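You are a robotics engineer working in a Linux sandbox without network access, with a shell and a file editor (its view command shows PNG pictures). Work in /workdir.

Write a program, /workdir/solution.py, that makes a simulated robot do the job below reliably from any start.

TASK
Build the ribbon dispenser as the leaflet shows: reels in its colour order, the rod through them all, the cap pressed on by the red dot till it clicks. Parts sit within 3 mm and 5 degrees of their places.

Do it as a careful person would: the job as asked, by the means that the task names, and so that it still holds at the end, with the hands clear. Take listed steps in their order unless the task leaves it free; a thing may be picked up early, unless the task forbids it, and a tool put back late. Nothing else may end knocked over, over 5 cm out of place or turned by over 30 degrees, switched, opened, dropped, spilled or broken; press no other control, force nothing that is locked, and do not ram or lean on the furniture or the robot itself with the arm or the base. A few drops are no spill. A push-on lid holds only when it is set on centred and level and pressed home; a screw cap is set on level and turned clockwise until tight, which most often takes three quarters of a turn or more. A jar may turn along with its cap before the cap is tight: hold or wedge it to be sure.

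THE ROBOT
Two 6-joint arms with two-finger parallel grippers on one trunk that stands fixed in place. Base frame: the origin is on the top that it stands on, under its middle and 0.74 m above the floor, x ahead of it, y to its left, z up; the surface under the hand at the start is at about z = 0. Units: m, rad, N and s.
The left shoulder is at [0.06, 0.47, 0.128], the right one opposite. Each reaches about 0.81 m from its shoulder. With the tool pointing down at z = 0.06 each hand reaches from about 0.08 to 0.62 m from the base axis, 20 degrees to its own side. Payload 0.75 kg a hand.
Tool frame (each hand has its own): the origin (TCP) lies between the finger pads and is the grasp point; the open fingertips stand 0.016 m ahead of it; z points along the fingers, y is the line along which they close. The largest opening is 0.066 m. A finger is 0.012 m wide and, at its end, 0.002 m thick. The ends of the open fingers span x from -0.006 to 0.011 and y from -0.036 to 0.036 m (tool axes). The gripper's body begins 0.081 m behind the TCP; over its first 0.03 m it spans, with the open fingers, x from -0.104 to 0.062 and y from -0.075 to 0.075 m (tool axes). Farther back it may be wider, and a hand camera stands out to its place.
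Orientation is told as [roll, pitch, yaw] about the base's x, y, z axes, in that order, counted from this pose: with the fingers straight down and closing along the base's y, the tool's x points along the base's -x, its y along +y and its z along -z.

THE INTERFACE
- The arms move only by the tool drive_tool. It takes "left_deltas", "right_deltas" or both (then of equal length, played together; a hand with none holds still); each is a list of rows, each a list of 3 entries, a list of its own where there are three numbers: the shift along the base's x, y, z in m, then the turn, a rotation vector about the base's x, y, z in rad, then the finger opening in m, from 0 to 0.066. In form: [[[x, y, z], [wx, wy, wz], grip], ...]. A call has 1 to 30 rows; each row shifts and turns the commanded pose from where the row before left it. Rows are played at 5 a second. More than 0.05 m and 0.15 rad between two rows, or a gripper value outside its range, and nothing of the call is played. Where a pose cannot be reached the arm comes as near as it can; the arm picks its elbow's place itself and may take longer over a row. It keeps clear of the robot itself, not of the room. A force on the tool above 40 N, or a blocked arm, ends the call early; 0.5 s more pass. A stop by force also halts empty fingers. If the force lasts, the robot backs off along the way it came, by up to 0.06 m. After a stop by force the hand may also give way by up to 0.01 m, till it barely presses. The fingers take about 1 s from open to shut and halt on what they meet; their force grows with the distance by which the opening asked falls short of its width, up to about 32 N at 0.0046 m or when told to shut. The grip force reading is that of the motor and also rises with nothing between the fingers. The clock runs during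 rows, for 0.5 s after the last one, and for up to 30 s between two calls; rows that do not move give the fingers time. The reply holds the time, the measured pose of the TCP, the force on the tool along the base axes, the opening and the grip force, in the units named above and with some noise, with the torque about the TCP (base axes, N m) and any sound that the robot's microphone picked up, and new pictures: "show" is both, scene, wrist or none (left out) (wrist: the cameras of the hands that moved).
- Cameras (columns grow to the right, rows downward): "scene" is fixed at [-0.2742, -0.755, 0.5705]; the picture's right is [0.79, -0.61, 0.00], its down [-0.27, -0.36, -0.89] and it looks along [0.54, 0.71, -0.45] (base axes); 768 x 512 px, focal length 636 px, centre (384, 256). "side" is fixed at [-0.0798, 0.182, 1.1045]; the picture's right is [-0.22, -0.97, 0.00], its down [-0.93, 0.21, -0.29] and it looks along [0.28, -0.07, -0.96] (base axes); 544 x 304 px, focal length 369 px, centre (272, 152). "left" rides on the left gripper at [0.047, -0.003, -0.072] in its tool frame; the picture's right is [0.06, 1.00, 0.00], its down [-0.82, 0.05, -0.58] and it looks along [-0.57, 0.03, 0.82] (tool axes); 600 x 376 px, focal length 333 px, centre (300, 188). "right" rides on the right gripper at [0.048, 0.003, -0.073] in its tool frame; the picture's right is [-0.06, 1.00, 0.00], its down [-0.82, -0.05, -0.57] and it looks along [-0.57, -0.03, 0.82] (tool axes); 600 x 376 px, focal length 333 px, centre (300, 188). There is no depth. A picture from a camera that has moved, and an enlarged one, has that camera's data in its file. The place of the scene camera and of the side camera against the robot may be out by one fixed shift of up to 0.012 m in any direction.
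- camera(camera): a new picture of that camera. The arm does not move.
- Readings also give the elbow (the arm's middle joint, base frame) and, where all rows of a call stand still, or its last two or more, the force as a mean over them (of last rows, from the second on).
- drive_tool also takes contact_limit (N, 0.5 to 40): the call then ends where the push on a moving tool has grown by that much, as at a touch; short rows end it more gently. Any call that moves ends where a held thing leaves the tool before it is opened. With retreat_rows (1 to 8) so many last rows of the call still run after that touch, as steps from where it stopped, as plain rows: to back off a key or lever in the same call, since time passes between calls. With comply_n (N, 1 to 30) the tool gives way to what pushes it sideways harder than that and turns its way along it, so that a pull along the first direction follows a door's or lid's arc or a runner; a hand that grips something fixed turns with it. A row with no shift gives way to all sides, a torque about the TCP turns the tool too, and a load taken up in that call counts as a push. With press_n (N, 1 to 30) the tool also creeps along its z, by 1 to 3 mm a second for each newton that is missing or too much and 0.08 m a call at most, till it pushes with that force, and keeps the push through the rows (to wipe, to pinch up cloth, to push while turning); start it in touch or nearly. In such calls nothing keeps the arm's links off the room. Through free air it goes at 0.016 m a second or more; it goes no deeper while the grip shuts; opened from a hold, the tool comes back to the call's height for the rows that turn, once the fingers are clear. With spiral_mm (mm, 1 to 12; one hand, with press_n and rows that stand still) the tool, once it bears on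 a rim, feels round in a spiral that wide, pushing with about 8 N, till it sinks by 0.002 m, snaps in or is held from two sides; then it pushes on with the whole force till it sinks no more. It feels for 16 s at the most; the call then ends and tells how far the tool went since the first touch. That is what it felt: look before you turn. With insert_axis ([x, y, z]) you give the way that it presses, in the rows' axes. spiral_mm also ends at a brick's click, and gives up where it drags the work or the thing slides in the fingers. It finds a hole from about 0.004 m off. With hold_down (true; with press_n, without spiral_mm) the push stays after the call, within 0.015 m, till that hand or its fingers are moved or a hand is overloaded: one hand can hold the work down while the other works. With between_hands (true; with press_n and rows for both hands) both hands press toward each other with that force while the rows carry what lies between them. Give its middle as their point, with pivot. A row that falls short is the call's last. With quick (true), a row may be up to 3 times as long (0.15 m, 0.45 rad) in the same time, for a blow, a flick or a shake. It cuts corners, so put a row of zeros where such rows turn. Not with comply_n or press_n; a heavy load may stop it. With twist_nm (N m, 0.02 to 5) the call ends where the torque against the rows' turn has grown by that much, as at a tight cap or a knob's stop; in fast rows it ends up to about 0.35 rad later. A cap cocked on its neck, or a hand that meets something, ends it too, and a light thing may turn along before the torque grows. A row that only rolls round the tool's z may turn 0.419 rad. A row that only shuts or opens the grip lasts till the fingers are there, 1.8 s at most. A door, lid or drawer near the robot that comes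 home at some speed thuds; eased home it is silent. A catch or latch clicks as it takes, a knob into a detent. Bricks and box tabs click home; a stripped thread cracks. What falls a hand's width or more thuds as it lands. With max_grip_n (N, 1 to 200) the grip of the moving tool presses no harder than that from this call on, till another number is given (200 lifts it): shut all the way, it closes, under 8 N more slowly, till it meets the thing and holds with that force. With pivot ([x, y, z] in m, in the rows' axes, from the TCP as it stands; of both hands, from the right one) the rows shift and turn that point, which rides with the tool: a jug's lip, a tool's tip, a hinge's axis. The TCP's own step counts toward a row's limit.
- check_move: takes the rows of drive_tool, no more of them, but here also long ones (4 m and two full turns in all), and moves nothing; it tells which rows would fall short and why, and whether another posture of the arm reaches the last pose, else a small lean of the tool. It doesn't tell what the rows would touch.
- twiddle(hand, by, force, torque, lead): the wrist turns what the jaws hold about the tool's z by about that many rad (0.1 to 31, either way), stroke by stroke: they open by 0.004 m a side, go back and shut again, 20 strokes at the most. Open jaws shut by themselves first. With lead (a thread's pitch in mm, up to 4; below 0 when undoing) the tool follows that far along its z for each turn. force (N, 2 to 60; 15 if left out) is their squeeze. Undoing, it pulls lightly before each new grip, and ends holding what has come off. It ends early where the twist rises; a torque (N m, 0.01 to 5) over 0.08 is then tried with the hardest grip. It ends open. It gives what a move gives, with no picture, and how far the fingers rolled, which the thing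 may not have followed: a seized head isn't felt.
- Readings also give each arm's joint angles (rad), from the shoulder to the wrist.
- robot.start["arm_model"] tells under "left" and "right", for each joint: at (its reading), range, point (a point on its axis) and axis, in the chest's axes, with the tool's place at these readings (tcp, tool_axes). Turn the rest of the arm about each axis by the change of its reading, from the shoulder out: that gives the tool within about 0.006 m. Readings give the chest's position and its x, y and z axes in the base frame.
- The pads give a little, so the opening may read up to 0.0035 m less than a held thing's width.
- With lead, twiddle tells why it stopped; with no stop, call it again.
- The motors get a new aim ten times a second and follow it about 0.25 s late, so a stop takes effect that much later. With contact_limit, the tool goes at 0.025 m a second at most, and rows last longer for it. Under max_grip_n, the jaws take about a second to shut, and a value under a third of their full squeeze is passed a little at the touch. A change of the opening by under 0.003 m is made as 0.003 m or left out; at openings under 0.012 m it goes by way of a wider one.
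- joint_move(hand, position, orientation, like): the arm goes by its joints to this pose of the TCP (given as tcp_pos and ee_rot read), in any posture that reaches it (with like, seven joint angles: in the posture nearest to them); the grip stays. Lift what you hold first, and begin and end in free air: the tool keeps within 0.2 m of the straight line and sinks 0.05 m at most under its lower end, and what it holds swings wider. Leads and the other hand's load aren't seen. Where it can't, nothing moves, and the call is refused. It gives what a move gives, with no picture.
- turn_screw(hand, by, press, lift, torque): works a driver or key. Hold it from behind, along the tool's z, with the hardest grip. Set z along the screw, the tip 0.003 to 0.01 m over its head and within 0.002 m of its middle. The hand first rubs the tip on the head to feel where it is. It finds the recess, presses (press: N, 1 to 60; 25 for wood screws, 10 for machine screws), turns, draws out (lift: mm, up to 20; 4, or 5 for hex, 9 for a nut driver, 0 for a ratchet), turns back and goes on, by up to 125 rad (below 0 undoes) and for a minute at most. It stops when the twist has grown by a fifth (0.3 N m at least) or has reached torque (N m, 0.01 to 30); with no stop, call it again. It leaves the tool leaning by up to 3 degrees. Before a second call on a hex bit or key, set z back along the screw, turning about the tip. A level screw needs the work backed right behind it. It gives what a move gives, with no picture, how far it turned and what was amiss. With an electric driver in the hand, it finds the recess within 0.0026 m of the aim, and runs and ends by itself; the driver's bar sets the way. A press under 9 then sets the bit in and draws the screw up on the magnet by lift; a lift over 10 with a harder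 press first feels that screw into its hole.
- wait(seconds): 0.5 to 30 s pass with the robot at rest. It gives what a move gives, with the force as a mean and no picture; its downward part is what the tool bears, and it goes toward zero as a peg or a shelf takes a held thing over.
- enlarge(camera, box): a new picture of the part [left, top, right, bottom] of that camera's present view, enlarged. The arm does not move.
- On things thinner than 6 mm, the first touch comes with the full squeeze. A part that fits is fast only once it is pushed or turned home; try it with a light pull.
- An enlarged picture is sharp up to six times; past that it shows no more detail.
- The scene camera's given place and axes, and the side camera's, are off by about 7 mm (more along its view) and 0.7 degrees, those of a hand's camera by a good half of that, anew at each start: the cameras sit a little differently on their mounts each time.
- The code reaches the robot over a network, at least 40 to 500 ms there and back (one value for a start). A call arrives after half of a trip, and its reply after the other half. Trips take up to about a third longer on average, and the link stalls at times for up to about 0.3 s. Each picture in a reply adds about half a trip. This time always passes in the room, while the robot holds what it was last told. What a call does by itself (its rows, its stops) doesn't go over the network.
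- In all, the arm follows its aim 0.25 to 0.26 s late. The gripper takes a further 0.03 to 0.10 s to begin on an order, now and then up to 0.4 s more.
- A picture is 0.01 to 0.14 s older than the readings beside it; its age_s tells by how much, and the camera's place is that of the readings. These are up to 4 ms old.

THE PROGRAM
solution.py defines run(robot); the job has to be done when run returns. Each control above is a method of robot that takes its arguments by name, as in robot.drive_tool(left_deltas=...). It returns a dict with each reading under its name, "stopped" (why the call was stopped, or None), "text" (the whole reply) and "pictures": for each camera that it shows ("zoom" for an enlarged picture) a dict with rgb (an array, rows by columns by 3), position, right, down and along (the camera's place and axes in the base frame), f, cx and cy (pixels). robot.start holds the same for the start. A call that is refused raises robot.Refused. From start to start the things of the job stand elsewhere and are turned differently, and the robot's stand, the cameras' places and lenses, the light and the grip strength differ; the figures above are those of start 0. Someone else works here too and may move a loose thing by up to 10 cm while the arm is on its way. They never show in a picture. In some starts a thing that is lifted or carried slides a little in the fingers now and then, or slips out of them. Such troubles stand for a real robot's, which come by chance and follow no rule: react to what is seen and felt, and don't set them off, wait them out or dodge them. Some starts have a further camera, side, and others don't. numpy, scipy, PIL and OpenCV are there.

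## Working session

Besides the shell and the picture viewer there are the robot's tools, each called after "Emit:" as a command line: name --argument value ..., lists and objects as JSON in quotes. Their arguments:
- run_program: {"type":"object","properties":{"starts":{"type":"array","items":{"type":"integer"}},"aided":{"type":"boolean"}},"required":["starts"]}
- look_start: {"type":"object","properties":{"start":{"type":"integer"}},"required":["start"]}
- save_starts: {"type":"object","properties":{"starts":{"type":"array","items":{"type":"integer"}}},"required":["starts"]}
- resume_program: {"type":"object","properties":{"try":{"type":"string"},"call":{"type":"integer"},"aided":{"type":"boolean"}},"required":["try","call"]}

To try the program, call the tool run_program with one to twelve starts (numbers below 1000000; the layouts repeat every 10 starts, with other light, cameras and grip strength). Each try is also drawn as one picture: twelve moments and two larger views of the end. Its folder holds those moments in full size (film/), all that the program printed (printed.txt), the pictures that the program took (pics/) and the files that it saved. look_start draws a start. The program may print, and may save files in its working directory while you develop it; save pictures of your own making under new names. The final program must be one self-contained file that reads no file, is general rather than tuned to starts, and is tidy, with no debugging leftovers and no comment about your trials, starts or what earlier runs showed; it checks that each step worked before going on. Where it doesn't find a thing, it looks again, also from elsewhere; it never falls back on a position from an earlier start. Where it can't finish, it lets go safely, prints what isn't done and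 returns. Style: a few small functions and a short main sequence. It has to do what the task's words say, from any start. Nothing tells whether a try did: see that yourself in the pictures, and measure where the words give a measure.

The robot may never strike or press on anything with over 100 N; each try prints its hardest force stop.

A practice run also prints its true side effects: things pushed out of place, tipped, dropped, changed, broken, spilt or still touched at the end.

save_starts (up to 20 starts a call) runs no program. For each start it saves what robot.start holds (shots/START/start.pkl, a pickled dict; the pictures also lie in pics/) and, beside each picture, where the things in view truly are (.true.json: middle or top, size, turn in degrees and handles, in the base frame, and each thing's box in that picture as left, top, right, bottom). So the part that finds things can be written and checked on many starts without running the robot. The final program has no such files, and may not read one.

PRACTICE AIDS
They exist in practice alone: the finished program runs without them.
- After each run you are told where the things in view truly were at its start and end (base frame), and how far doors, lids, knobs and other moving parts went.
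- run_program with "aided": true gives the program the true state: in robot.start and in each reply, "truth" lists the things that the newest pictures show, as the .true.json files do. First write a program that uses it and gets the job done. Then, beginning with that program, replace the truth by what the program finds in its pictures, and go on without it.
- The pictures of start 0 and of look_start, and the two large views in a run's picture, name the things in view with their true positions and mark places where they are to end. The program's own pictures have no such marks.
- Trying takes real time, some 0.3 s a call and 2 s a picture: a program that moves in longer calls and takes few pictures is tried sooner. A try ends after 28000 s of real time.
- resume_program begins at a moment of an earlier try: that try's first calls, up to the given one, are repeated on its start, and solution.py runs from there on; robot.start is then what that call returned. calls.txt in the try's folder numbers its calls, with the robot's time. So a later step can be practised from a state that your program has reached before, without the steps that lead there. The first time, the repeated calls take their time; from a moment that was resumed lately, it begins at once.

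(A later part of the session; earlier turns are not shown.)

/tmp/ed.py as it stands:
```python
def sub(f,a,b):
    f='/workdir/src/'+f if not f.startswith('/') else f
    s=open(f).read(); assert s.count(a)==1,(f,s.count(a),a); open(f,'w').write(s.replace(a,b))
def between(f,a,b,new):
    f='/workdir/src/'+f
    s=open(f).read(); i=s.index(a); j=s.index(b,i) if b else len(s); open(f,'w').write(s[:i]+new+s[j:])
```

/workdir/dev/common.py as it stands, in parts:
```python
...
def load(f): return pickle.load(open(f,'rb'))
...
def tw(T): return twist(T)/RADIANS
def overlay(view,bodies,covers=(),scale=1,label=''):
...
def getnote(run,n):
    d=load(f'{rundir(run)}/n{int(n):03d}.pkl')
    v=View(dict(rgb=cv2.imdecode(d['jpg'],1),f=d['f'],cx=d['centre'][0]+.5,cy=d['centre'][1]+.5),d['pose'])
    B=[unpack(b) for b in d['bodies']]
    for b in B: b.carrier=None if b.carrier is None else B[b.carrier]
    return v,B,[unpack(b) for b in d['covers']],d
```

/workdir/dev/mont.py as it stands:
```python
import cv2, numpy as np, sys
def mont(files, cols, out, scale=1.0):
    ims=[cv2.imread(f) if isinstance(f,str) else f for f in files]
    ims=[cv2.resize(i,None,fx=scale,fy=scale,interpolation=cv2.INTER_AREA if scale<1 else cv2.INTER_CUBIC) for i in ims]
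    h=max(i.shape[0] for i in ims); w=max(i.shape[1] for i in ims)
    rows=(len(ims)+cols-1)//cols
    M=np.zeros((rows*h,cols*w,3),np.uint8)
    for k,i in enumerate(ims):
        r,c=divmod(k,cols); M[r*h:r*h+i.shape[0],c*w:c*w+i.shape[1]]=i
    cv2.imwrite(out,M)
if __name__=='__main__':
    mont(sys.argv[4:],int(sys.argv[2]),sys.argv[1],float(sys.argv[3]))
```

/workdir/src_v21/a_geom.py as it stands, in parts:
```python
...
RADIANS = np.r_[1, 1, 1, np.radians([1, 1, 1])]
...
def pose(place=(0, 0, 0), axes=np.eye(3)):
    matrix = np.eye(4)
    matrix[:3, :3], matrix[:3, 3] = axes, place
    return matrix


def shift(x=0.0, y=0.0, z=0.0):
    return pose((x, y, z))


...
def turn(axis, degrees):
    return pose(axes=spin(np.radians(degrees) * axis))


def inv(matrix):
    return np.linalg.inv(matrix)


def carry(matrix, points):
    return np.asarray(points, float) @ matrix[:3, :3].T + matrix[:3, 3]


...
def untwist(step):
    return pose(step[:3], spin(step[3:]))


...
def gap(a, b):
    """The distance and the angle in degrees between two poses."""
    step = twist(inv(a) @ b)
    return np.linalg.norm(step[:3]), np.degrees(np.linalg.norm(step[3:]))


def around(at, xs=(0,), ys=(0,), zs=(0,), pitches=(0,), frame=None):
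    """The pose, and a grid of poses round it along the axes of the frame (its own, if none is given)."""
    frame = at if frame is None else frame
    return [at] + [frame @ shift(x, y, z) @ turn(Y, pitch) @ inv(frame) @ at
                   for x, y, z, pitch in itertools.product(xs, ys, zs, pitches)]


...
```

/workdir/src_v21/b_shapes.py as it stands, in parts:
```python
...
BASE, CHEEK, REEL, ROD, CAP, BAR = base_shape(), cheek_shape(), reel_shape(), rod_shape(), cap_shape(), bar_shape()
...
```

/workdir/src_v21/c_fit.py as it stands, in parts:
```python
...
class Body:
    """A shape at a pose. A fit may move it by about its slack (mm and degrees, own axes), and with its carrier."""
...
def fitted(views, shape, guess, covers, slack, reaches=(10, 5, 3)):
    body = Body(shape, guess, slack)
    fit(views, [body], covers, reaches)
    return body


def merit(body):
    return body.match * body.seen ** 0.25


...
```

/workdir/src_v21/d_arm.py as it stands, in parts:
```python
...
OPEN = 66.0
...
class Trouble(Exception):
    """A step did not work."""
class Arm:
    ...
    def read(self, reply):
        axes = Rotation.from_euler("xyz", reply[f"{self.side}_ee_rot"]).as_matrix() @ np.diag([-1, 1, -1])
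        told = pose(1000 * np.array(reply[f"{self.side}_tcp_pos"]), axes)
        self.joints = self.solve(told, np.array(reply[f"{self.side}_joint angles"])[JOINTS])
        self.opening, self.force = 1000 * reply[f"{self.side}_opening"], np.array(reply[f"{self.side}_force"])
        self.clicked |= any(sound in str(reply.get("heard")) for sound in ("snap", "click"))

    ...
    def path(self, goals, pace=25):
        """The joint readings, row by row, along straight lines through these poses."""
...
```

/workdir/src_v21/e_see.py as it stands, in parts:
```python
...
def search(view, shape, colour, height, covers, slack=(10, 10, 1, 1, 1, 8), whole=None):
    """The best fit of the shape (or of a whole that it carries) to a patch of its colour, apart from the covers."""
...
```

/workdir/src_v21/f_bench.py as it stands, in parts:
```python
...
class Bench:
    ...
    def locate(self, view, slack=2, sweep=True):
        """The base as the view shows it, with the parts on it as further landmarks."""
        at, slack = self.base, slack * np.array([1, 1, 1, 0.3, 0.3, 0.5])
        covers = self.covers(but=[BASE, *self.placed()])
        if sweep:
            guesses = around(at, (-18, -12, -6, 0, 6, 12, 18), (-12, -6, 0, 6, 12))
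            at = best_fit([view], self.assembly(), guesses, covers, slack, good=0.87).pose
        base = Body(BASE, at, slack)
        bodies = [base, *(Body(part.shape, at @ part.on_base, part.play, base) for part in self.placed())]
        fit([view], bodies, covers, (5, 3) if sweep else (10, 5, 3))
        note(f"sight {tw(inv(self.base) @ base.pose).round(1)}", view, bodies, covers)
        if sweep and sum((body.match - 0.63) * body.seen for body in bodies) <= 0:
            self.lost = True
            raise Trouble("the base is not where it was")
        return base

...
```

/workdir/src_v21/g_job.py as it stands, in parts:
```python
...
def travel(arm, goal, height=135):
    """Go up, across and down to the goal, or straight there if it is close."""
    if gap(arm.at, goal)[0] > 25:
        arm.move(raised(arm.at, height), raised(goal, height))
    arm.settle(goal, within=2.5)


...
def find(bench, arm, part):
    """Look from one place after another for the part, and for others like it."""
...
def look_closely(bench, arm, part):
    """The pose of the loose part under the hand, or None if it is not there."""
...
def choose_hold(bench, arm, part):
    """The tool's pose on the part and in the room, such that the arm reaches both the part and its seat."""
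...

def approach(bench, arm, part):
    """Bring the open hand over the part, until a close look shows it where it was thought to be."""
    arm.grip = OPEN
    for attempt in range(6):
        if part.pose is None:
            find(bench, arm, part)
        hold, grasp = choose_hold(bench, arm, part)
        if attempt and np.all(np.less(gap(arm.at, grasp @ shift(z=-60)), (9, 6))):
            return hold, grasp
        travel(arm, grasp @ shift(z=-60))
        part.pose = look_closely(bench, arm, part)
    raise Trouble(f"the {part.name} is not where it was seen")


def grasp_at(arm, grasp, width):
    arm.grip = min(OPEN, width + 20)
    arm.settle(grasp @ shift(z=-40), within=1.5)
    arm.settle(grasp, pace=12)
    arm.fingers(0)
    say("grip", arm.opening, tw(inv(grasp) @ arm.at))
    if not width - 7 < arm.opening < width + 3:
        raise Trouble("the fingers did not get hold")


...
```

View /workdir/dev/m1.png

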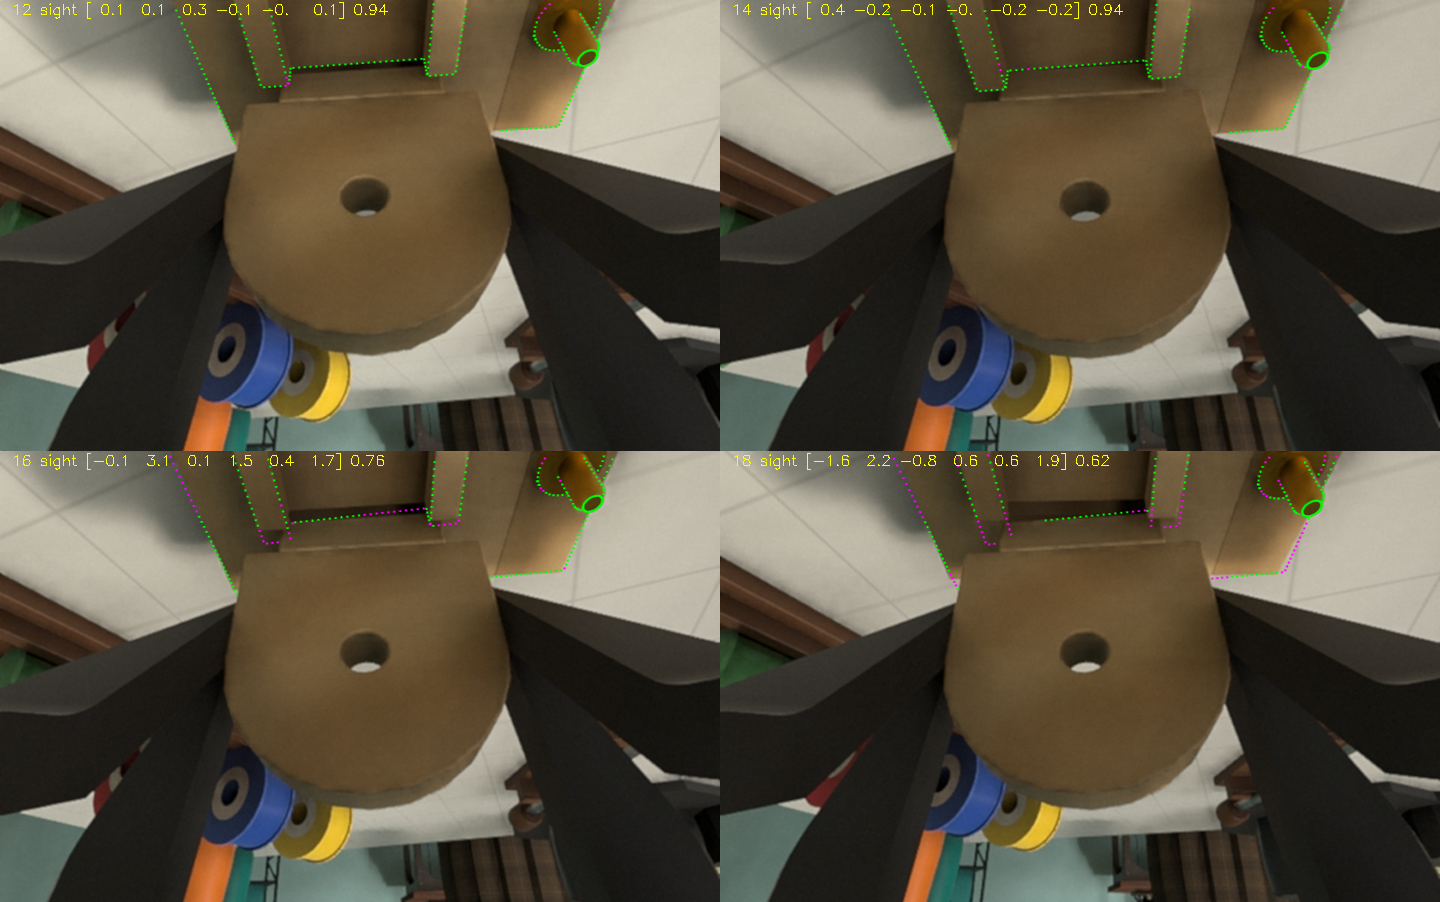

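```bash
cd /workdir/dev && cat > t1.py <<'EOF'
from common import *
v14,B14,C,d=getnote('026_start42',14)
v,B,C,d=getnote('026_start42',16)
prior=B[0].pose@inv(untwist(np.array([-0.1,3.1,0.1,1.5,0.4,1.7])*RADIANS))
slack=2*np.array([1,1,1,.3,.3,.5])
for reaches in ((10,5,3),(5,3),(3,)):
    b=fitted([v],BASE,prior,C,slack,reaches); print(reaches,round(b.match,2),round(b.seen),tw(inv(prior)@b.pose))
R=[fitted([v],BASE,g,C,slack) for g in around(prior,(-18,-12,-6,0,6,12,18),(-12,-6,0,6,12))]
for b in sorted(R,key=merit)[::-1][:6]: print(round(b.match,2),round(b.seen),round(merit(b),2),tw(inv(prior)@b.pose),tw(inv(prior)@b.guess)[:2])
R=[fitted([v],BASE,g,C,slack*2,(5,3)) for g in around(prior,(-3,0,3),(-3,0,3),(-3,0,3))]
for b in sorted(R,key=merit)[::-1][:4]: print(round(b.match,2),round(b.seen),round(merit(b),2),tw(inv(prior)@b.pose),tw(inv(prior)@b.guess)[:3])
b=max(R,key=merit)
cv2.imwrite('m1.png',np.vstack([overlay(v,[Body(BASE,prior)],C,2.2)[:260],overlay(v,[b],C,2.2)[:260]]))
EOF
python3 t1.py; cd ..; sed -n 1,16p runs/026_start42/calls.txt >/dev/null; python3 - <<'EOF'
import pickle,numpy as np
np.set_printoptions(precision=1,suppress=True,linewidth=200)
M=pickle.load(open('/workdir/runs/026_start42/moves.pkl','rb'))
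for m in M:
    if 36<=m['call']<=53: print(m['call'],m['at'][:3,3]-m['goal'][:3,3],m['at'][:3,3],m['force'],m['kw'])
EOF
```

```text
(10, 5, 3) 0.96 198 [ 1.99  0.57  0.22  0.14  0.12 -0.23]
(5, 3) 0.76 201 [0.01 2.97 0.12 1.37 0.37 1.61]
(3,) 0.52 205 [ 1.58  0.59  0.52  0.28 -0.2  -0.19]
0.96 198 3.61 [ 1.99  0.57  0.22  0.14  0.12 -0.23] [0. 0.]
0.96 198 3.61 [ 1.99  0.57  0.22  0.14  0.12 -0.23] [0. 0.]
0.56 176 2.04 [-4.41  0.93  0.6   0.34 -0.21  0.02] [-6.  0.]
0.53 198 1.98 [-19.11   0.64   0.41   0.04  -0.14  -0.27] [-18.   0.]
0.5 173 1.81 [11.42  0.44  1.09  0.03 -0.53 -0.3 ] [12.  0.]
0.48 183 1.77 [ 5.43  0.89  0.75  0.29 -0.29  0.  ] [6. 0.]
0.96 197 3.61 [ 2.    0.58  0.24  0.14  0.12 -0.23] [ 3.  0. -0.]
0.96 198 3.61 [ 1.99  0.58  0.22  0.15  0.12 -0.23] [ 0.  0. -3.]
0.84 198 3.13 [ 2.1   0.73  0.31 -0.06  0.2  -0.04] [3. 0. 3.]
0.76 200 2.84 [-0.09  3.08  0.09  1.51  0.41  1.68] [ 0.  0. -0.]
37 [-0.4  0.1 -0.1] [180.1  32.9  57.9] [-0.4 -4.7 -1.9] {'pace': 12}
39 [0.1 1.3 5.8] [180.5  34.   53.9] [-1.5 -7.7 -0.1] {'pace': 3, 'free': False}
41 [-0.3  1.  -1.6] [179.7  35.   56.4] [ 1.   4.3 -2.5] {'free': False}
42 [-0.3  0.8 -3.2] [179.6  32.9  54.4] [ 2.5  4.8 -1. ] {'pace': 12}
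43 [-0.5  1.6 -1.7] [179.3  33.7  55.8] [ 1.5  3.1 -2. ] {}
44 [ 0.4 -1.7 -0.3] [180.3  30.4  57.3] [ 1.6  3.9 -0.8] {}
45 [-0.9  0.1  1.1] [179.   32.1  58.7] [ 0.  -4.1 -4. ] {}
46 [-0.3  0.7  2.3] [179.6  32.8  59.9] [-0.2  1.5 -2. ] {}
47 [ 0.1 -0.4  0.4] [180.   31.7  57.9] [ 0.3  1.3 -1.3] {}
49 [-1.4  0.7 -0.2] [179.3  32.7  58.2] [2.1 8.2 0.3] {'pace': 12}
50 [ 0.9  0.4 -0.1] [181.6  32.4  58.3] [-0.1  3.6 -3.2] {}
51 [-1.3 -0.3 -0.1] [179.4  31.7  58.3] [-0.4 -2.7 -2.5] {}
52 [-0.3 -0.2  0.2] [180.4  31.8  58.6] [ 0.8  4.8 -0.9] {}
```

View /workdir/dev/m1.png

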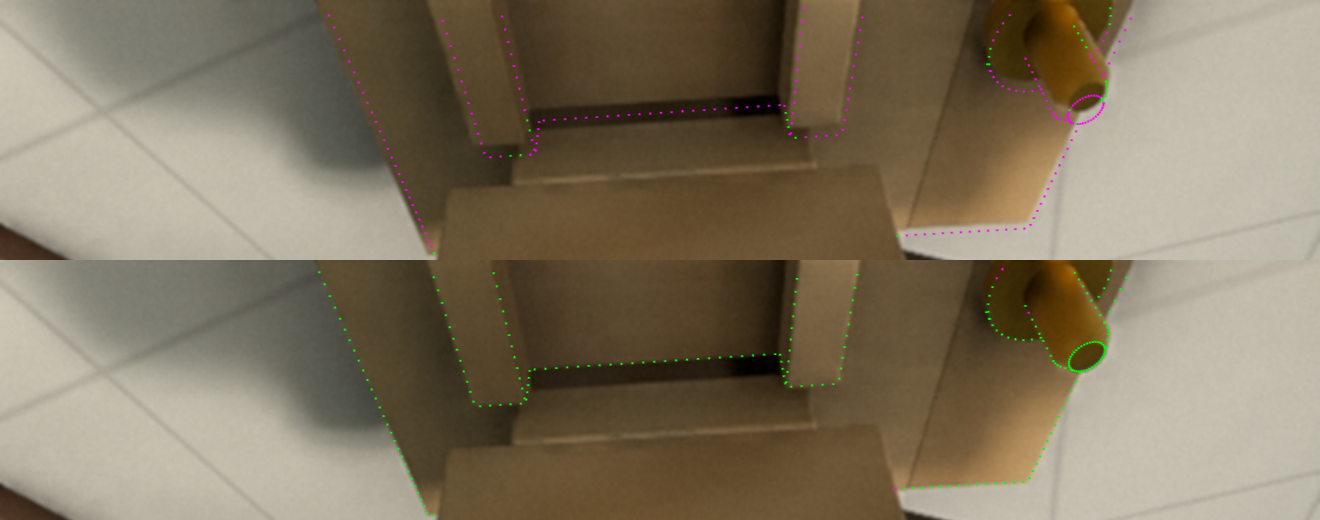

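```bash
cd /workdir && cat > dev/endchk.py <<'EOF'
from common import *
for pat in sys.argv[1:]:
  for run in sorted(glob.glob(f'/workdir/runs/{pat}_*')):
    f=sorted(glob.glob(run+'/n*.pkl'))
    T={}
    for g in f[-6:]:
        t=load(g)['truth']; t=t['things'] if isinstance(t,dict) else t
        for x in t or []: T[x['name'],round(x['centre'][1]*20) if 'cheek' in x['name'] else 0]=x
    if not T: continue
    b=T['dispenser base',0]; B=pose(np.array(b['centre'])*[1e3,1e3,0])@turn(Z,b['yaw'])
    out=[]
    for (n,_),x in T.items():
        if any(w in n for w in ('cheek','satin','guide','reel rod','rod cap')):
            p=carry(inv(B),1e3*np.array(x['centre'])); out.append((p[0],f"{n.split()[0][:3] if 'satin' in n else n.split()[-1][:3]}({p[0]:.1f},{p[1]:.1f},{p[2]:.1f} t{x['tilt']})"))
    print(run[-11:],' '.join(s for _,s in sorted(out)))
EOF
cd dev; python3 endchk.py 023 026
```

```text
023_start30 che(-79.9,9.5,42.0 t0) red(-58.8,9.9,48.0 t0) yel(-19.7,9.6,48.0 t28) rod(-5.7,9.6,48.0 t90) bar(0.8,-40.0,27.0 t0) gre(21.4,9.5,48.0 t6) blu(62.5,9.4,48.0 t6) che(80.5,9.6,42.0 t0) cap(99.6,9.0,48.0 t90)
023_start31 che(-78.8,10.4,42.0 t0) red(-58.8,10.0,48.0 t1) yel(-18.8,10.3,48.0 t2) rod(-4.8,10.1,48.0 t90) bar(0.3,-39.0,27.0 t0) gre(21.2,9.6,48.0 t1) blu(62.2,9.9,48.0 t2) che(80.2,9.6,42.0 t0) cap(100.2,10.3,48.0 t90)
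023_start32 che(-79.8,11.2,42.0 t0) red(-58.6,10.3,48.0 t0) yel(-18.7,10.0,48.0 t0) rod(-5.4,10.9,48.0 t90) gre(21.1,9.6,48.0 t2) blu(60.7,10.2,48.0 t7) che(78.4,10.4,42.0 t0) che(79.3,10.7,42.0 t0) cap(100.2,10.8,48.0 t90) bar(338.1,187.0,24.0 t0)
023_start35 che(-80.3,10.4,42.0 t0) che(-80.0,9.0,42.0 t0) red(-58.7,10.7,48.0 t0) yel(-18.2,10.6,48.0 t0) rod(-5.1,10.5,48.0 t90) bar(-0.4,-39.1,27.0 t0) gre(21.0,10.2,48.0 t2) blu(59.2,10.4,48.0 t0) che(79.5,10.4,42.0 t0) cap(99.7,10.4,48.0 t90)
023_start46 che(-79.7,10.8,42.0 t0) red(-58.6,11.1,48.0 t0) yel(-17.6,10.6,48.0 t27) rod(-4.6,10.2,48.0 t90) bar(0.6,-39.0,27.0 t0) gre(21.4,10.3,48.0 t2) blu(60.4,9.9,48.0 t28) che(80.4,10.2,42.0 t0) cap(100.4,10.5,48.0 t90)
026_start40 che(-80.2,10.1,42.0 t0) red(-59.1,9.9,48.0 t0) yel(-20.0,10.3,48.0 t25) rod(-5.9,10.5,48.0 t90) bar(0.4,-39.1,27.0 t0) gre(21.2,9.9,48.0 t1) blu(62.3,10.5,48.0 t0) che(80.3,11.0,42.0 t0) cap(99.4,11.7,48.0 t90)
026_start41 che(-79.8,9.4,42.0 t0) red(-58.8,10.0,48.0 t1) yel(-18.8,10.3,48.0 t1) rod(-5.8,10.1,48.0 t90) bar(-0.7,-39.0,27.0 t0) gre(20.2,9.6,48.0 t0) blu(61.2,9.9,48.0 t1) che(80.2,10.6,42.0 t0) cap(98.2,10.3,48.0 t90)
026_start42 che(-79.0,10.1,42.0 t0) red(-57.8,9.6,48.0 t1) yel(-18.0,9.9,48.0 t1) rod(-5.3,9.8,48.0 t90) bar(0.3,-39.8,27.0 t0) gre(22.2,9.3,48.0 t10) blu(61.1,9.3,48.0 t10) che(80.1,9.2,42.0 t0) cap(100.0,9.4,48.0 t90)
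026_start43 che(-79.8,9.6,42.0 t0) red(-59.2,10.0,48.0 t0) yel(-20.8,9.9,48.0 t0) rod(-5.1,9.5,48.0 t90) bar(0.3,-39.8,27.0 t0) gre(22.2,9.7,48.0 t0) blu(60.6,9.7,48.0 t0) che(79.9,9.6,42.0 t0) cap(99.6,10.5,48.0 t90)
026_start44 che(-79.5,9.3,42.0 t0) red(-58.6,9.5,48.0 t1) yel(-17.8,10.3,48.0 t1) rod(-5.2,10.9,48.0 t90) bar(0.1,-39.6,27.0 t0) gre(19.5,10.0,48.0 t2) blu(61.3,10.5,48.0 t2) che(80.0,10.4,42.0 t0) cap(99.9,10.9,48.0 t90)
026_start45 che(-79.4,9.9,42.0 t0) che(-79.2,8.5,42.0 t0) red(-58.7,10.7,48.0 t1) yel(-17.3,10.1,48.0 t1) rod(-4.3,9.9,48.0 t90) bar(0.5,-39.7,27.0 t0) gre(21.0,10.2,48.0 t1) blu(61.5,10.2,48.0 t0) che(80.3,9.8,42.0 t0) cap(100.6,9.8,48.0 t90)
026_start47 che(-80.5,9.5,42.0 t0) red(-60.4,9.4,48.0 t34) yel(-21.1,9.3,48.0 t35) rod(-6.0,9.7,48.0 t90) bar(-0.2,-40.2,27.0 t0) gre(19.1,9.1,48.0 t14) blu(60.3,9.7,48.0 t0) che(79.5,9.7,42.0 t0) cap(98.5,8.8,48.0 t90)
026_start48 che(-80.0,9.7,42.0 t0) red(-59.4,9.7,48.0 t0) yel(-19.2,9.9,48.0 t25) rod(-5.6,10.7,48.0 t90) bar(0.5,-39.3,27.0 t0) gre(21.1,10.2,48.0 t8) blu(60.1,9.7,48.0 t0) che(79.8,10.0,42.0 t0) cap(98.5,10.5,48.0 t90)
026_start49 che(-80.0,10.6,42.0 t0) red(-58.4,10.1,48.0 t1) yel(-17.6,10.6,48.0 t0) rod(-5.4,11.1,48.0 t90) bar(0.1,-38.8,27.0 t0) gre(21.2,10.7,48.0 t2) blu(62.2,10.2,48.0 t0) che(80.7,10.0,42.0 t0) cap(98.9,10.8,48.0 t90)
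026_start50 che(-79.9,10.5,42.0 t0) red(-58.9,10.9,48.0 t1) yel(-17.8,10.8,48.0 t25) rod(-5.8,10.6,48.0 t90) bar(-0.3,-39.1,27.0 t0) gre(21.3,10.5,48.0 t0) blu(61.4,10.3,48.0 t3) che(80.5,9.6,42.0 t0) cap(99.5,10.0,48.0 t90)
026_start51 che(-79.8,9.4,42.0 t0) red(-58.8,10.0,48.0 t0) yel(-18.8,10.3,48.0 t0) rod(-5.8,10.1,48.0 t90) bar(-0.7,-40.0,27.0 t0) gre(20.2,9.6,48.0 t1) blu(61.2,9.9,48.0 t5) che(80.2,9.6,42.0 t0) cap(99.2,10.3,48.0 t90)
026_start52 che(-79.5,10.2,42.0 t0) red(-60.5,9.7,48.0 t0) yel(-17.8,10.3,48.0 t0) rod(-5.1,9.9,48.0 t90) bar(-0.4,-39.8,27.0 t0) gre(22.1,9.9,48.0 t1) blu(61.9,9.5,48.0 t0) che(79.6,9.7,42.0 t0) cap(99.6,9.5,48.0 t90)
```

```bash
cd /workdir && cat > dev/endfit.py <<'EOF'
from common import *
for pat in sys.argv[1:]:
  for run in sorted(glob.glob(f'/workdir/runs/{pat}_*')):
    f=sorted(glob.glob(run+'/n*.pkl')); acc={}
    for g in f[-16:]:
        d=load(g)
        if not d['label'].startswith('sight'): continue
        B=d['bodies']
        for i,b in enumerate(B[1:]):
            if b['seen']>60 and b['match']>0.8:
                R=inv(B[0]['pose'])@b['pose']; acc.setdefault((i,b['shape']),[]).append((np.degrees(np.arcsin(-R[2,0])),np.degrees(np.arcsin(R[1,0]))))
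    print(run[-11:],' '.join(f"{k[1][:2]}({np.median(v,0)[0]:.1f},{np.median(v,0)[1]:.1f})" for k,v in sorted(acc.items())))
EOF
cd dev; python3 endfit.py 023 026
cat > /tmp/e4.py <<'EOF'
exec(open('/tmp/ed.py').read())
between('g_job.py','def approach(','def grasp_at(','''def approach(bench, arm, part):
    """Bring the open hand over the part, until a close look shows it where it was thought to be."""
    arm.grip = OPEN
    for _ in range(5):
        if part.pose is None:
            find(bench, arm, part)
        hold, grasp = choose_hold(bench, arm, part)
        travel(arm, grasp @ shift(z=-60))
        expected, part.pose = part.pose, look_closely(bench, arm, part)
        if part.pose is not None and np.all(np.less(gap(expected @ hold, part.pose @ hold), (8, 5))):
            return hold, part.pose @ inv(expected) @ grasp
    raise Trouble(f"the {part.name} is not where it was seen")


''')
sub('f_bench.py','guesses = around(at, (-18, -12, -6, 0, 6, 12, 18), (-12, -6, 0, 6, 12))','guesses = around(at, (-3, 3), (-2, 2)) + around(at, range(-18, 19, 6), range(-12, 13, 6))')
EOF
python3 /tmp/e4.py; cd ..; grep -n "entered cheek\|line up cheek\|enter cheek" runs/026_start40/log.txt | cut -c1-170
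```

```text
023_start30 CH(0.3,0.0) RE(0.2,-0.5) RE(-1.7,0.1) RE(-0.4,0.1) RE(-0.8,-1.0) BA(-0.5,0.1)
023_start31 CH(-0.2,0.2) RE(0.3,-0.4) RE(-1.3,0.1) RE(-0.5,0.4) RE(-0.6,-0.9) BA(-0.1,0.1)
023_start32 CH(-0.9,-0.1) CH(0.9,0.2) RE(1.2,-0.3) RE(1.6,-0.2) RE(0.3,0.0) RE(2.2,0.6) RO(-0.1,-0.1) CA(0.2,-0.3)
023_start35 CH(0.1,-0.2) RE(-0.6,-1.8) RE(-1.5,-0.8) RE(-0.8,-0.2) RE(-1.0,-0.7) BA(-0.2,-0.0)
023_start46 CH(0.2,0.1) RE(0.3,-0.4) RE(-0.9,-0.6) RE(-0.1,-0.3) RE(-1.2,-1.4) BA(0.3,0.1)
026_start40 CH(0.2,0.0) RE(0.2,-0.4) RE(-0.8,-0.7) RE(-0.4,-0.3) RE(-1.1,-0.7) BA(-0.5,0.0)
026_start41 CH(0.1,0.3) RE(0.3,-0.3) RE(-0.8,-0.7) RE(-0.2,-0.4) RE(-1.0,-0.8) BA(1.0,0.1)
026_start42 CH(-0.0,0.1) RE(0.1,-0.4) RE(-0.8,-0.4) RE(-0.3,-0.1) RE(-1.1,-1.6) BA(0.6,-0.0)
026_start43 CH(-0.0,-0.1) RE(-1.0,-2.1) RE(-1.3,-1.0) RE(-1.1,-0.2) RE(-0.9,-0.3) BA(-0.3,0.0)
026_start44 CH(0.0,-0.1) RE(-0.6,-2.2) RE(-0.7,-0.8) RE(-0.9,-1.7) RE(-1.4,-1.4) BA(0.1,0.1)
026_start45 CH(-0.1,-0.2) RE(-1.2,-2.3) RE(-2.0,-0.9) RE(-1.3,-0.5) RE(-0.9,-0.8) BA(-0.2,-0.1)
026_start47 CH(0.3,0.0) RE(0.3,-0.3) RE(-0.5,-0.5) RE(-0.6,-0.5) RE(-0.7,-0.7) BA(-0.7,0.2)
026_start48 CH(-0.4,0.0) RE(0.3,-0.5) RE(-1.2,-0.7) RE(-0.9,-0.9) RE(-1.8,-1.5) BA(-0.2,0.0)
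026_start49 CH(-0.5,0.4) RE(0.0,-0.4) RE(-0.2,-0.5) RE(-0.1,-0.2) RE(-0.4,-0.8) BA(-0.1,0.1)
026_start50 CH(-0.2,0.3) RE(-0.1,-0.3) RE(-0.7,-0.3) RE(-0.2,-0.0) RE(-0.9,-0.9) BA(-0.2,0.2)
026_start51 CH(-0.2,0.2) RE(0.3,-0.5) RE(-0.7,-0.6) RE(-1.1,0.3) RE(-0.9,-1.1) BA(-0.2,0.2)
026_start52 CH(-0.1,0.3) RE(-0.4,-1.5) RE(-0.7,-0.3) RE(-0.1,-0.4) RE(-1.0,-1.3) BA(0.9,0.1)
23:[c36 t79 p12] line up cheek [-1.  0. 22.] [ 0.72 -0.68 -1.79 -0.51 -0.86 -0.53] in hand [  -1.03    0.04   -2.71 -176.69    0.32   32.61]
28:[c44 t93 p13] line up cheek [ 0.  0. 13.] [-0.86 -0.06  0.39  0.34  0.33  0.83] in hand [  -1.02    0.03   -2.78 -176.63    1.64   32.22]
29:[c45 t97 p13] enter cheek [-0.72  0.18  9.97  0.17  0.6   0.09] [0.1 0.7 2.1]
34:[c46 t97 p15] entered cheek [-0.62  0.02 10.03  0.28  0.78 -0.08] in hand [  -1.07    0.     -2.84 -176.68    1.5    31.96]
39:[c56 t114 p16] line up cheek [ 0.  0. 13.] [-1.8  -0.35 -0.7  -0.1  -0.32  0.74] in hand [  -1.03    0.01   -2.82 -176.52    1.75   32.34]
44:[c65 t130 p17] line up cheek [ 0.  0. 13.] [-0.52 -0.15  1.64 -0.17 -0.17  0.24] in hand [  -1.02   -0.     -2.82 -176.64    1.69   32.44]
49:[c68 t135 p18] line up cheek [ 0.  0. 13.] [-0.17 -0.05  0.1  -0.03 -0.27  0.11] in hand [  -1.05    0.     -2.81 -176.8     1.44   32.66]
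50:[c69 t139 p18] enter cheek [-1.49 -0.28  9.86  0.05  0.48 -0.12] [1.5 0.3 2. ]
55:[c70 t139 p19] entered cheek [-1.82  0.16 10.08 -0.18 -0.61 -0.34] in hand [  -1.48   -0.07   -2.92 -176.68    0.95   34.27]
60:[c80 t156 p20] line up cheek [-0.7  0.  13. ] [-1.38 -0.25 -1.28  0.14 -0.6   0.25] in hand [  -1.53   -0.04   -2.92 -176.41    1.08   35.48]
65:[c87 t168 p21] line up cheek [-0.7  0.  13. ] [-0.68  0.01  0.59  0.07  0.01 -0.23] in hand [  -1.54   -0.03   -2.95 -176.32    0.83   35.5 ]
66:[c88 t172 p21] enter cheek [-2.24  0.31 10.64  0.08  1.34 -0.15] [2.4 3.7 4. ]
71:[c89 t172 p22] entered cheek [-1.05  0.03 10.4  -0.16  1.33 -0.33] in hand [  -1.73   -0.03   -2.93 -176.41    0.25   35.24]
76:[c97 t186 p23] line up cheek [ 0.7  0.  13. ] [-0.36  1.37 -0.36 -0.69 -1.41 -0.83] in hand [ -1.74  -0.05  -2.85 176.1   -0.5  -36.8 ]
81:[c106 t202 p25] line up cheek [ 0.7  0.  13. ] [-3.11 -0.92  0.26  0.69  0.26  1.2 ] in hand [ -1.71  -0.06  -2.89 176.17  -0.7  -36.54]
86:[c110 t209 p26] line up cheek [ 0.7  0.  13. ] [-0.91 -0.29  0.12  0.07 -0.2  -0.04] in hand [ -1.7   -0.05  -2.86 176.13  -0.29 -36.74]
87:[c111 t213 p26] enter cheek [ 0.77 -0.49  4.99  0.09 -0.51  0.15] [-3.4 -8.1 -2.1]
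92:[c112 t213 p27] entered cheek [ 0.08 -0.33  4.98  0.25 -0.14  0.02] in hand [  -1.66   -0.06   -2.92 -176.22    0.23   36.23]
111:[c137 t257 p30] line up cheek [ 1.  0. 22.] [ 1.1   0.3   0.26 -0.06 -0.18  0.22] in hand [ -0.63  -0.05  -1.88 176.84  -0.09 -33.22]
116:[c142 t266 p31] line up cheek [ 0.  0. 13.] [-0.16  0.15 -0.07  0.15 -0.32  0.33] in hand [ -0.66  -0.05  -1.92 176.72  -0.38 -33.4 ]
117:[c143 t269 p31] enter cheek [-0.61  0.26  2.6   0.12 -0.19  0.17] [-0.8 -1.1 -3. ]
122:[c144 t269 p32] entered cheek [-0.3   0.01  2.65  0.47  0.24 -0.29] in hand [  -0.69   -0.03   -1.88 -176.87   -0.04   32.7 ]
```

```bash
cd /workdir && cat > dev/slips.py <<'EOF'
from common import *
import re
S={}
for run in sorted(glob.glob('/workdir/runs/01[6-9]_*')+glob.glob('/workdir/runs/0[2-9]*_*')):
    if not os.path.exists(run+'/log.txt'): continue
    hold=None
    for l in open(run+'/log.txt'):
        m=re.search(r'\] hold \((.*?)\) (\S+)',l)
        if m: hold=(eval(m[1]),float(m[2]))
        m=re.search(r'(?:line up|entered) (?:\w+ )?(cheek|reel|rod|cap|bar).*in hand \[(.*)\]',l)
        if m and hold:
            T=untwist(np.array(m[2].split(),float)*RADIANS); H=inv(T)
            if m[1]=='rod' and H[0,3]<0: continue
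            lean=np.degrees(np.arcsin(-H[2,0])); d=H[:3,3]-hold[0]
            S.setdefault(m[1],{}).setdefault(run[-11:],[]).append((lean-hold[1],d[0],d[2]))
for k,v in S.items():
    A=np.array([np.array(x)[np.abs(x).argmax(0),[0,1,2]] for x in v.values()]); names=list(v)
    print(k,len(A))
    for j,n in enumerate(('lean','x','z')): print('   ',n,np.sort(A[:,j])[:5].round(1),np.sort(A[:,j])[-6:].round(1), names[np.abs(A[:,j]).argmax()])
EOF
cd dev; python3 slips.py; cd ..; grep -l "left the tool" runs/*/log.txt; grep -h "TROUBLE" runs/01[6-9]*/log.txt runs/02*/log.txt | sed 's/^\[[^]]*\] //' | cut -c1-90 | sort | uniq -c | sort -rn | head -30
```

```text
cheek 37
    lean [-2.2 -1.5 -1.4 -1.3 -1.1] [2.2 2.2 3.  3.5 3.6 5.8] 021_start30
    x [-2.2 -2.  -2.  -2.  -1.9] [0.8 1.  1.  1.3 1.6 1.9] 021_start32
    z [-1.9 -1.8 -1.7 -1.6 -1.3] [ 3.3  3.5  4.4  5.2  5.2 12.2] 026_start52
reel 37
    lean [-14.5 -14.3 -10.   -5.7  -5.5] [0.2 0.4 1.4 2.2 4.  4.8] 019_start38
    x [-1.9 -1.5 -1.5 -1.4 -1.1] [1.9 1.9 2.  2.2 4.  5.8] 023_start31
    z [-5.9 -5.2 -5.1 -3.3 -3.1] [ 1.3  1.3  1.7  4.6  5.5 10.2] 021_start38
rod 36
    lean [-2.8 -2.3 -1.8 -1.7 -1.7] [0.6 0.6 0.8 0.8 0.8 1.6] 021_start32
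    x [-6.4 -5.5 -5.4 -5.2 -5.2] [2.  3.7 3.9 4.4 4.8 8.1] 026_start48
    z [-4.2 -3.3 -3.2 -2.4 -2. ] [1.2 2.1 2.1 2.2 2.5 3.2] 026_start51
cap 34
    lean [-4.5 -4.3 -3.2 -1.4 -1.3] [-0.1  0.   0.   0.2  0.6  4.9] 021_start33
    x [-1.7 -1.3 -0.9 -0.9 -0.7] [0.8 0.9 1.  1.2 1.3 1.6] 018_start26
    z [-1.6 -0.8 -0.6 -0.5 -0.5] [0.9 1.1 1.6 1.7 1.9 2.1] 019_start37
bar 29
    lean [-1.5 -1.1 -1.1 -0.8 -0.8] [ 2.5  3.1  4.8  9.6 29.2 31.9] 019_start37
    x [-5.8 -3.7 -3.1 -3.  -2.8] [0.9 0.9 1.7 2.4 8.8 8.9] 019_start39
    z [-6.1 -4.7 -4.  -2.8 -2.6] [1.1 1.1 1.4 1.5 1.5 2.1] 019_start31
runs/018_start26/log.txt
     11 TROUBLE guide bar the base is not found
     10 TROUBLE guide bar the guide bar is out of reach
     10 TROUBLE cheek the base is not found
      6 TROUBLE guide bar the base is not where it was
      6 TROUBLE cap the fingers did not get hold
      5 TROUBLE rod the rod is stuck
      5 TROUBLE rod the rod is not where it was left
      5 TROUBLE guide bar the guide bar does not go in
      4 TROUBLE yellow reel the yellow reel is not found
      4 TROUBLE guide bar the guide bar is not found
      3 TROUBLE guide bar the guide bar has turned too far in the fingers
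      3 TROUBLE cap a move was cut short: stopped in row 2 (left hand): the force on the tool pass
      2 TROUBLE red reel the red reel is not in its place
      2 TROUBLE cap the cap did not click
      2 TROUBLE cap the base is not where it was
      2 TROUBLE cap the base is not found
      2 TROUBLE cap a move was cut short: stopped in row 2 (right hand): the force on the tool pas
      1 TROUBLE yellow reel the yellow reel is not in its place
      1 TROUBLE guide bar the guide bar is not where it was seen
      1 TROUBLE guide bar a move was cut short: stopped in row 11 (right hand): the held thing lef
      1 TROUBLE cheek the base is not where it was
      1 TROUBLE cap the cap is not in its place
      1 TROUBLE cap a move was cut short: stopped in row 3 (right hand): the force on the tool pas
      1 TROUBLE blue reel the blue reel is not in its place
```

```bash
cd /workdir && cat > dev/build.sh <<'EOF'
#!/bin/bash
cd /workdir; cat src/[a-y]_*.py > solution.py
if [ "$1" != final ]; then cat dev/z_debug.py >> solution.py
else sed -i -E '/^\s*((for view in views|if [^:]*): )?(say|note)\(/d' solution.py; grep -nE '\b(say|note|tw)\(' solution.py; fi
python3 -c "import ast;ast.parse(open('solution.py').read())" && wc -l solution.py
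EOF
dev/build.sh final; awk 'length>120' solution.py | cut -c1-150; python3 -m pyflakes solution.py 2>&1 | head; head -12 runs/018_start26/printed.txt; grep -n -B6 -A14 "left the tool" runs/018_start26/log.txt | cut -c1-250 | head -40
```

```text
1258 solution.py
    scores = np.array([sum(weight * view.sample(view.project(places[:, None] + carry(turned, points)), evidence).mean(axis=1)
python3.13: No module named pyflakes
Trouble with the cap: the cap did not click
Trouble with the cap: the cap did not click
Trouble with the guide bar: a move was cut short: stopped in row 11 (right hand): the held thing left the tool; the commanded pose is now the measured one
Trouble with the guide bar: the guide bar is not found
Trouble with the guide bar: the guide bar is not found
Trouble with the guide bar: the guide bar is not found
Trouble with the guide bar: the guide bar is not found
Not done: guide bar
433-[c520 t868 p68] #148 rest ['BOARD 0.89/247 [ 0.3  0.1  0.6 -0.  -0.1 -0. ]']
434-[c520 t868 p68] #149 guide bar ['BAR 0.96/125 [-0.4 -1.3 -0.1 -2.1 -0.   0.2]']
435-[c521 t868 p68] hold (0, 0, 12.5) 5 0 margin 10
436-[c524 t877 p69] #150 pick guide bar [-0.8  1.5 -2.   0.1  0.5 -0.2] z 23.6 ['BAR 0.89/124 [-0.8  1.5 -2.   0.1  0.5 -0.2]']
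437-[c525 t877 p69] hold (0, 0, 12.5) 5 0 margin 10
438-[c529 t886 p69] grip 17.2 [-0.74  0.14 -0.64  0.12 -0.08 -0.24]
439:[c530 t890 p69]   << drive_tool {'stopped': 'stopped in row 11 (right hand): the held thing left the tool; the commanded pose is now the measured one', 'stopped in row 11 (right hand)': 'the held thing left the tool; the commanded pose is now the
440:[c530 t890 p69] TROUBLE guide bar a move was cut short: stopped in row 11 (right hand): the held thing left the tool; the commanded pose is now the measured one
441-[c537 t903 p72] #151 rest ['BOARD 0.83/230 [ 0.8  0.3  1.4 -0.4 -0.3  0.2]']
442-[c537 t903 p72] #152 guide bar ['BAR 0.16/88 [-2.7  0.3 -0.   0.  -0.  -0. ]']
443-[c540 t911 p74] #153 rest ['BOARD 0.80/250 [-0.  -0.1 -0.1 -0.2  0.1  0. ]']
444-[c540 t911 p74] #154 guide bar []
445-[c543 t918 p77] #155 rest ['BOARD 0.79/257 [ 0.  -0.   0.2 -0.4 -0.   0. ]']
446-[c543 t918 p77] #156 guide bar []
447-[c547 t928 p80] #157 rest ['BOARD 0.89/242 [-0.   0.2  0.1  2.   0.1  0.2]']
448-[c547 t928 p80] #158 guide bar ['BAR 0.13/119 [-2.9 -1.9  0.   0.1 -0.  -0.8]']
449-[c550 t937 p82] #159 rest ['BOARD 0.91/177 [ 0.1  0.1  0.8 -0.9 -0.1  0.3]']
450-[c550 t937 p82] #160 guide bar ['BAR 0.22/90 [-2.7  0.7  0.  -0.  -0.   0.2]']
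451-[c553 t945 p85] #161 rest ['BOARD 0.85/172 [ 0.   0.2  0.3  1.1 -0.2 -0. ]']
452-[c553 t945 p85] #162 guide bar ['BAR 0.10/132 [-1.5 -0.3  0.   0.  -0.  -0.2]']
453-[c553 t945 p85] TROUBLE guide bar the guide bar is not found
454-[c558 t957 p87] #163 rest ['BOARD 0.84/230 [ 0.8  0.2  1.2 -0.4 -0.4  0.1]']
```

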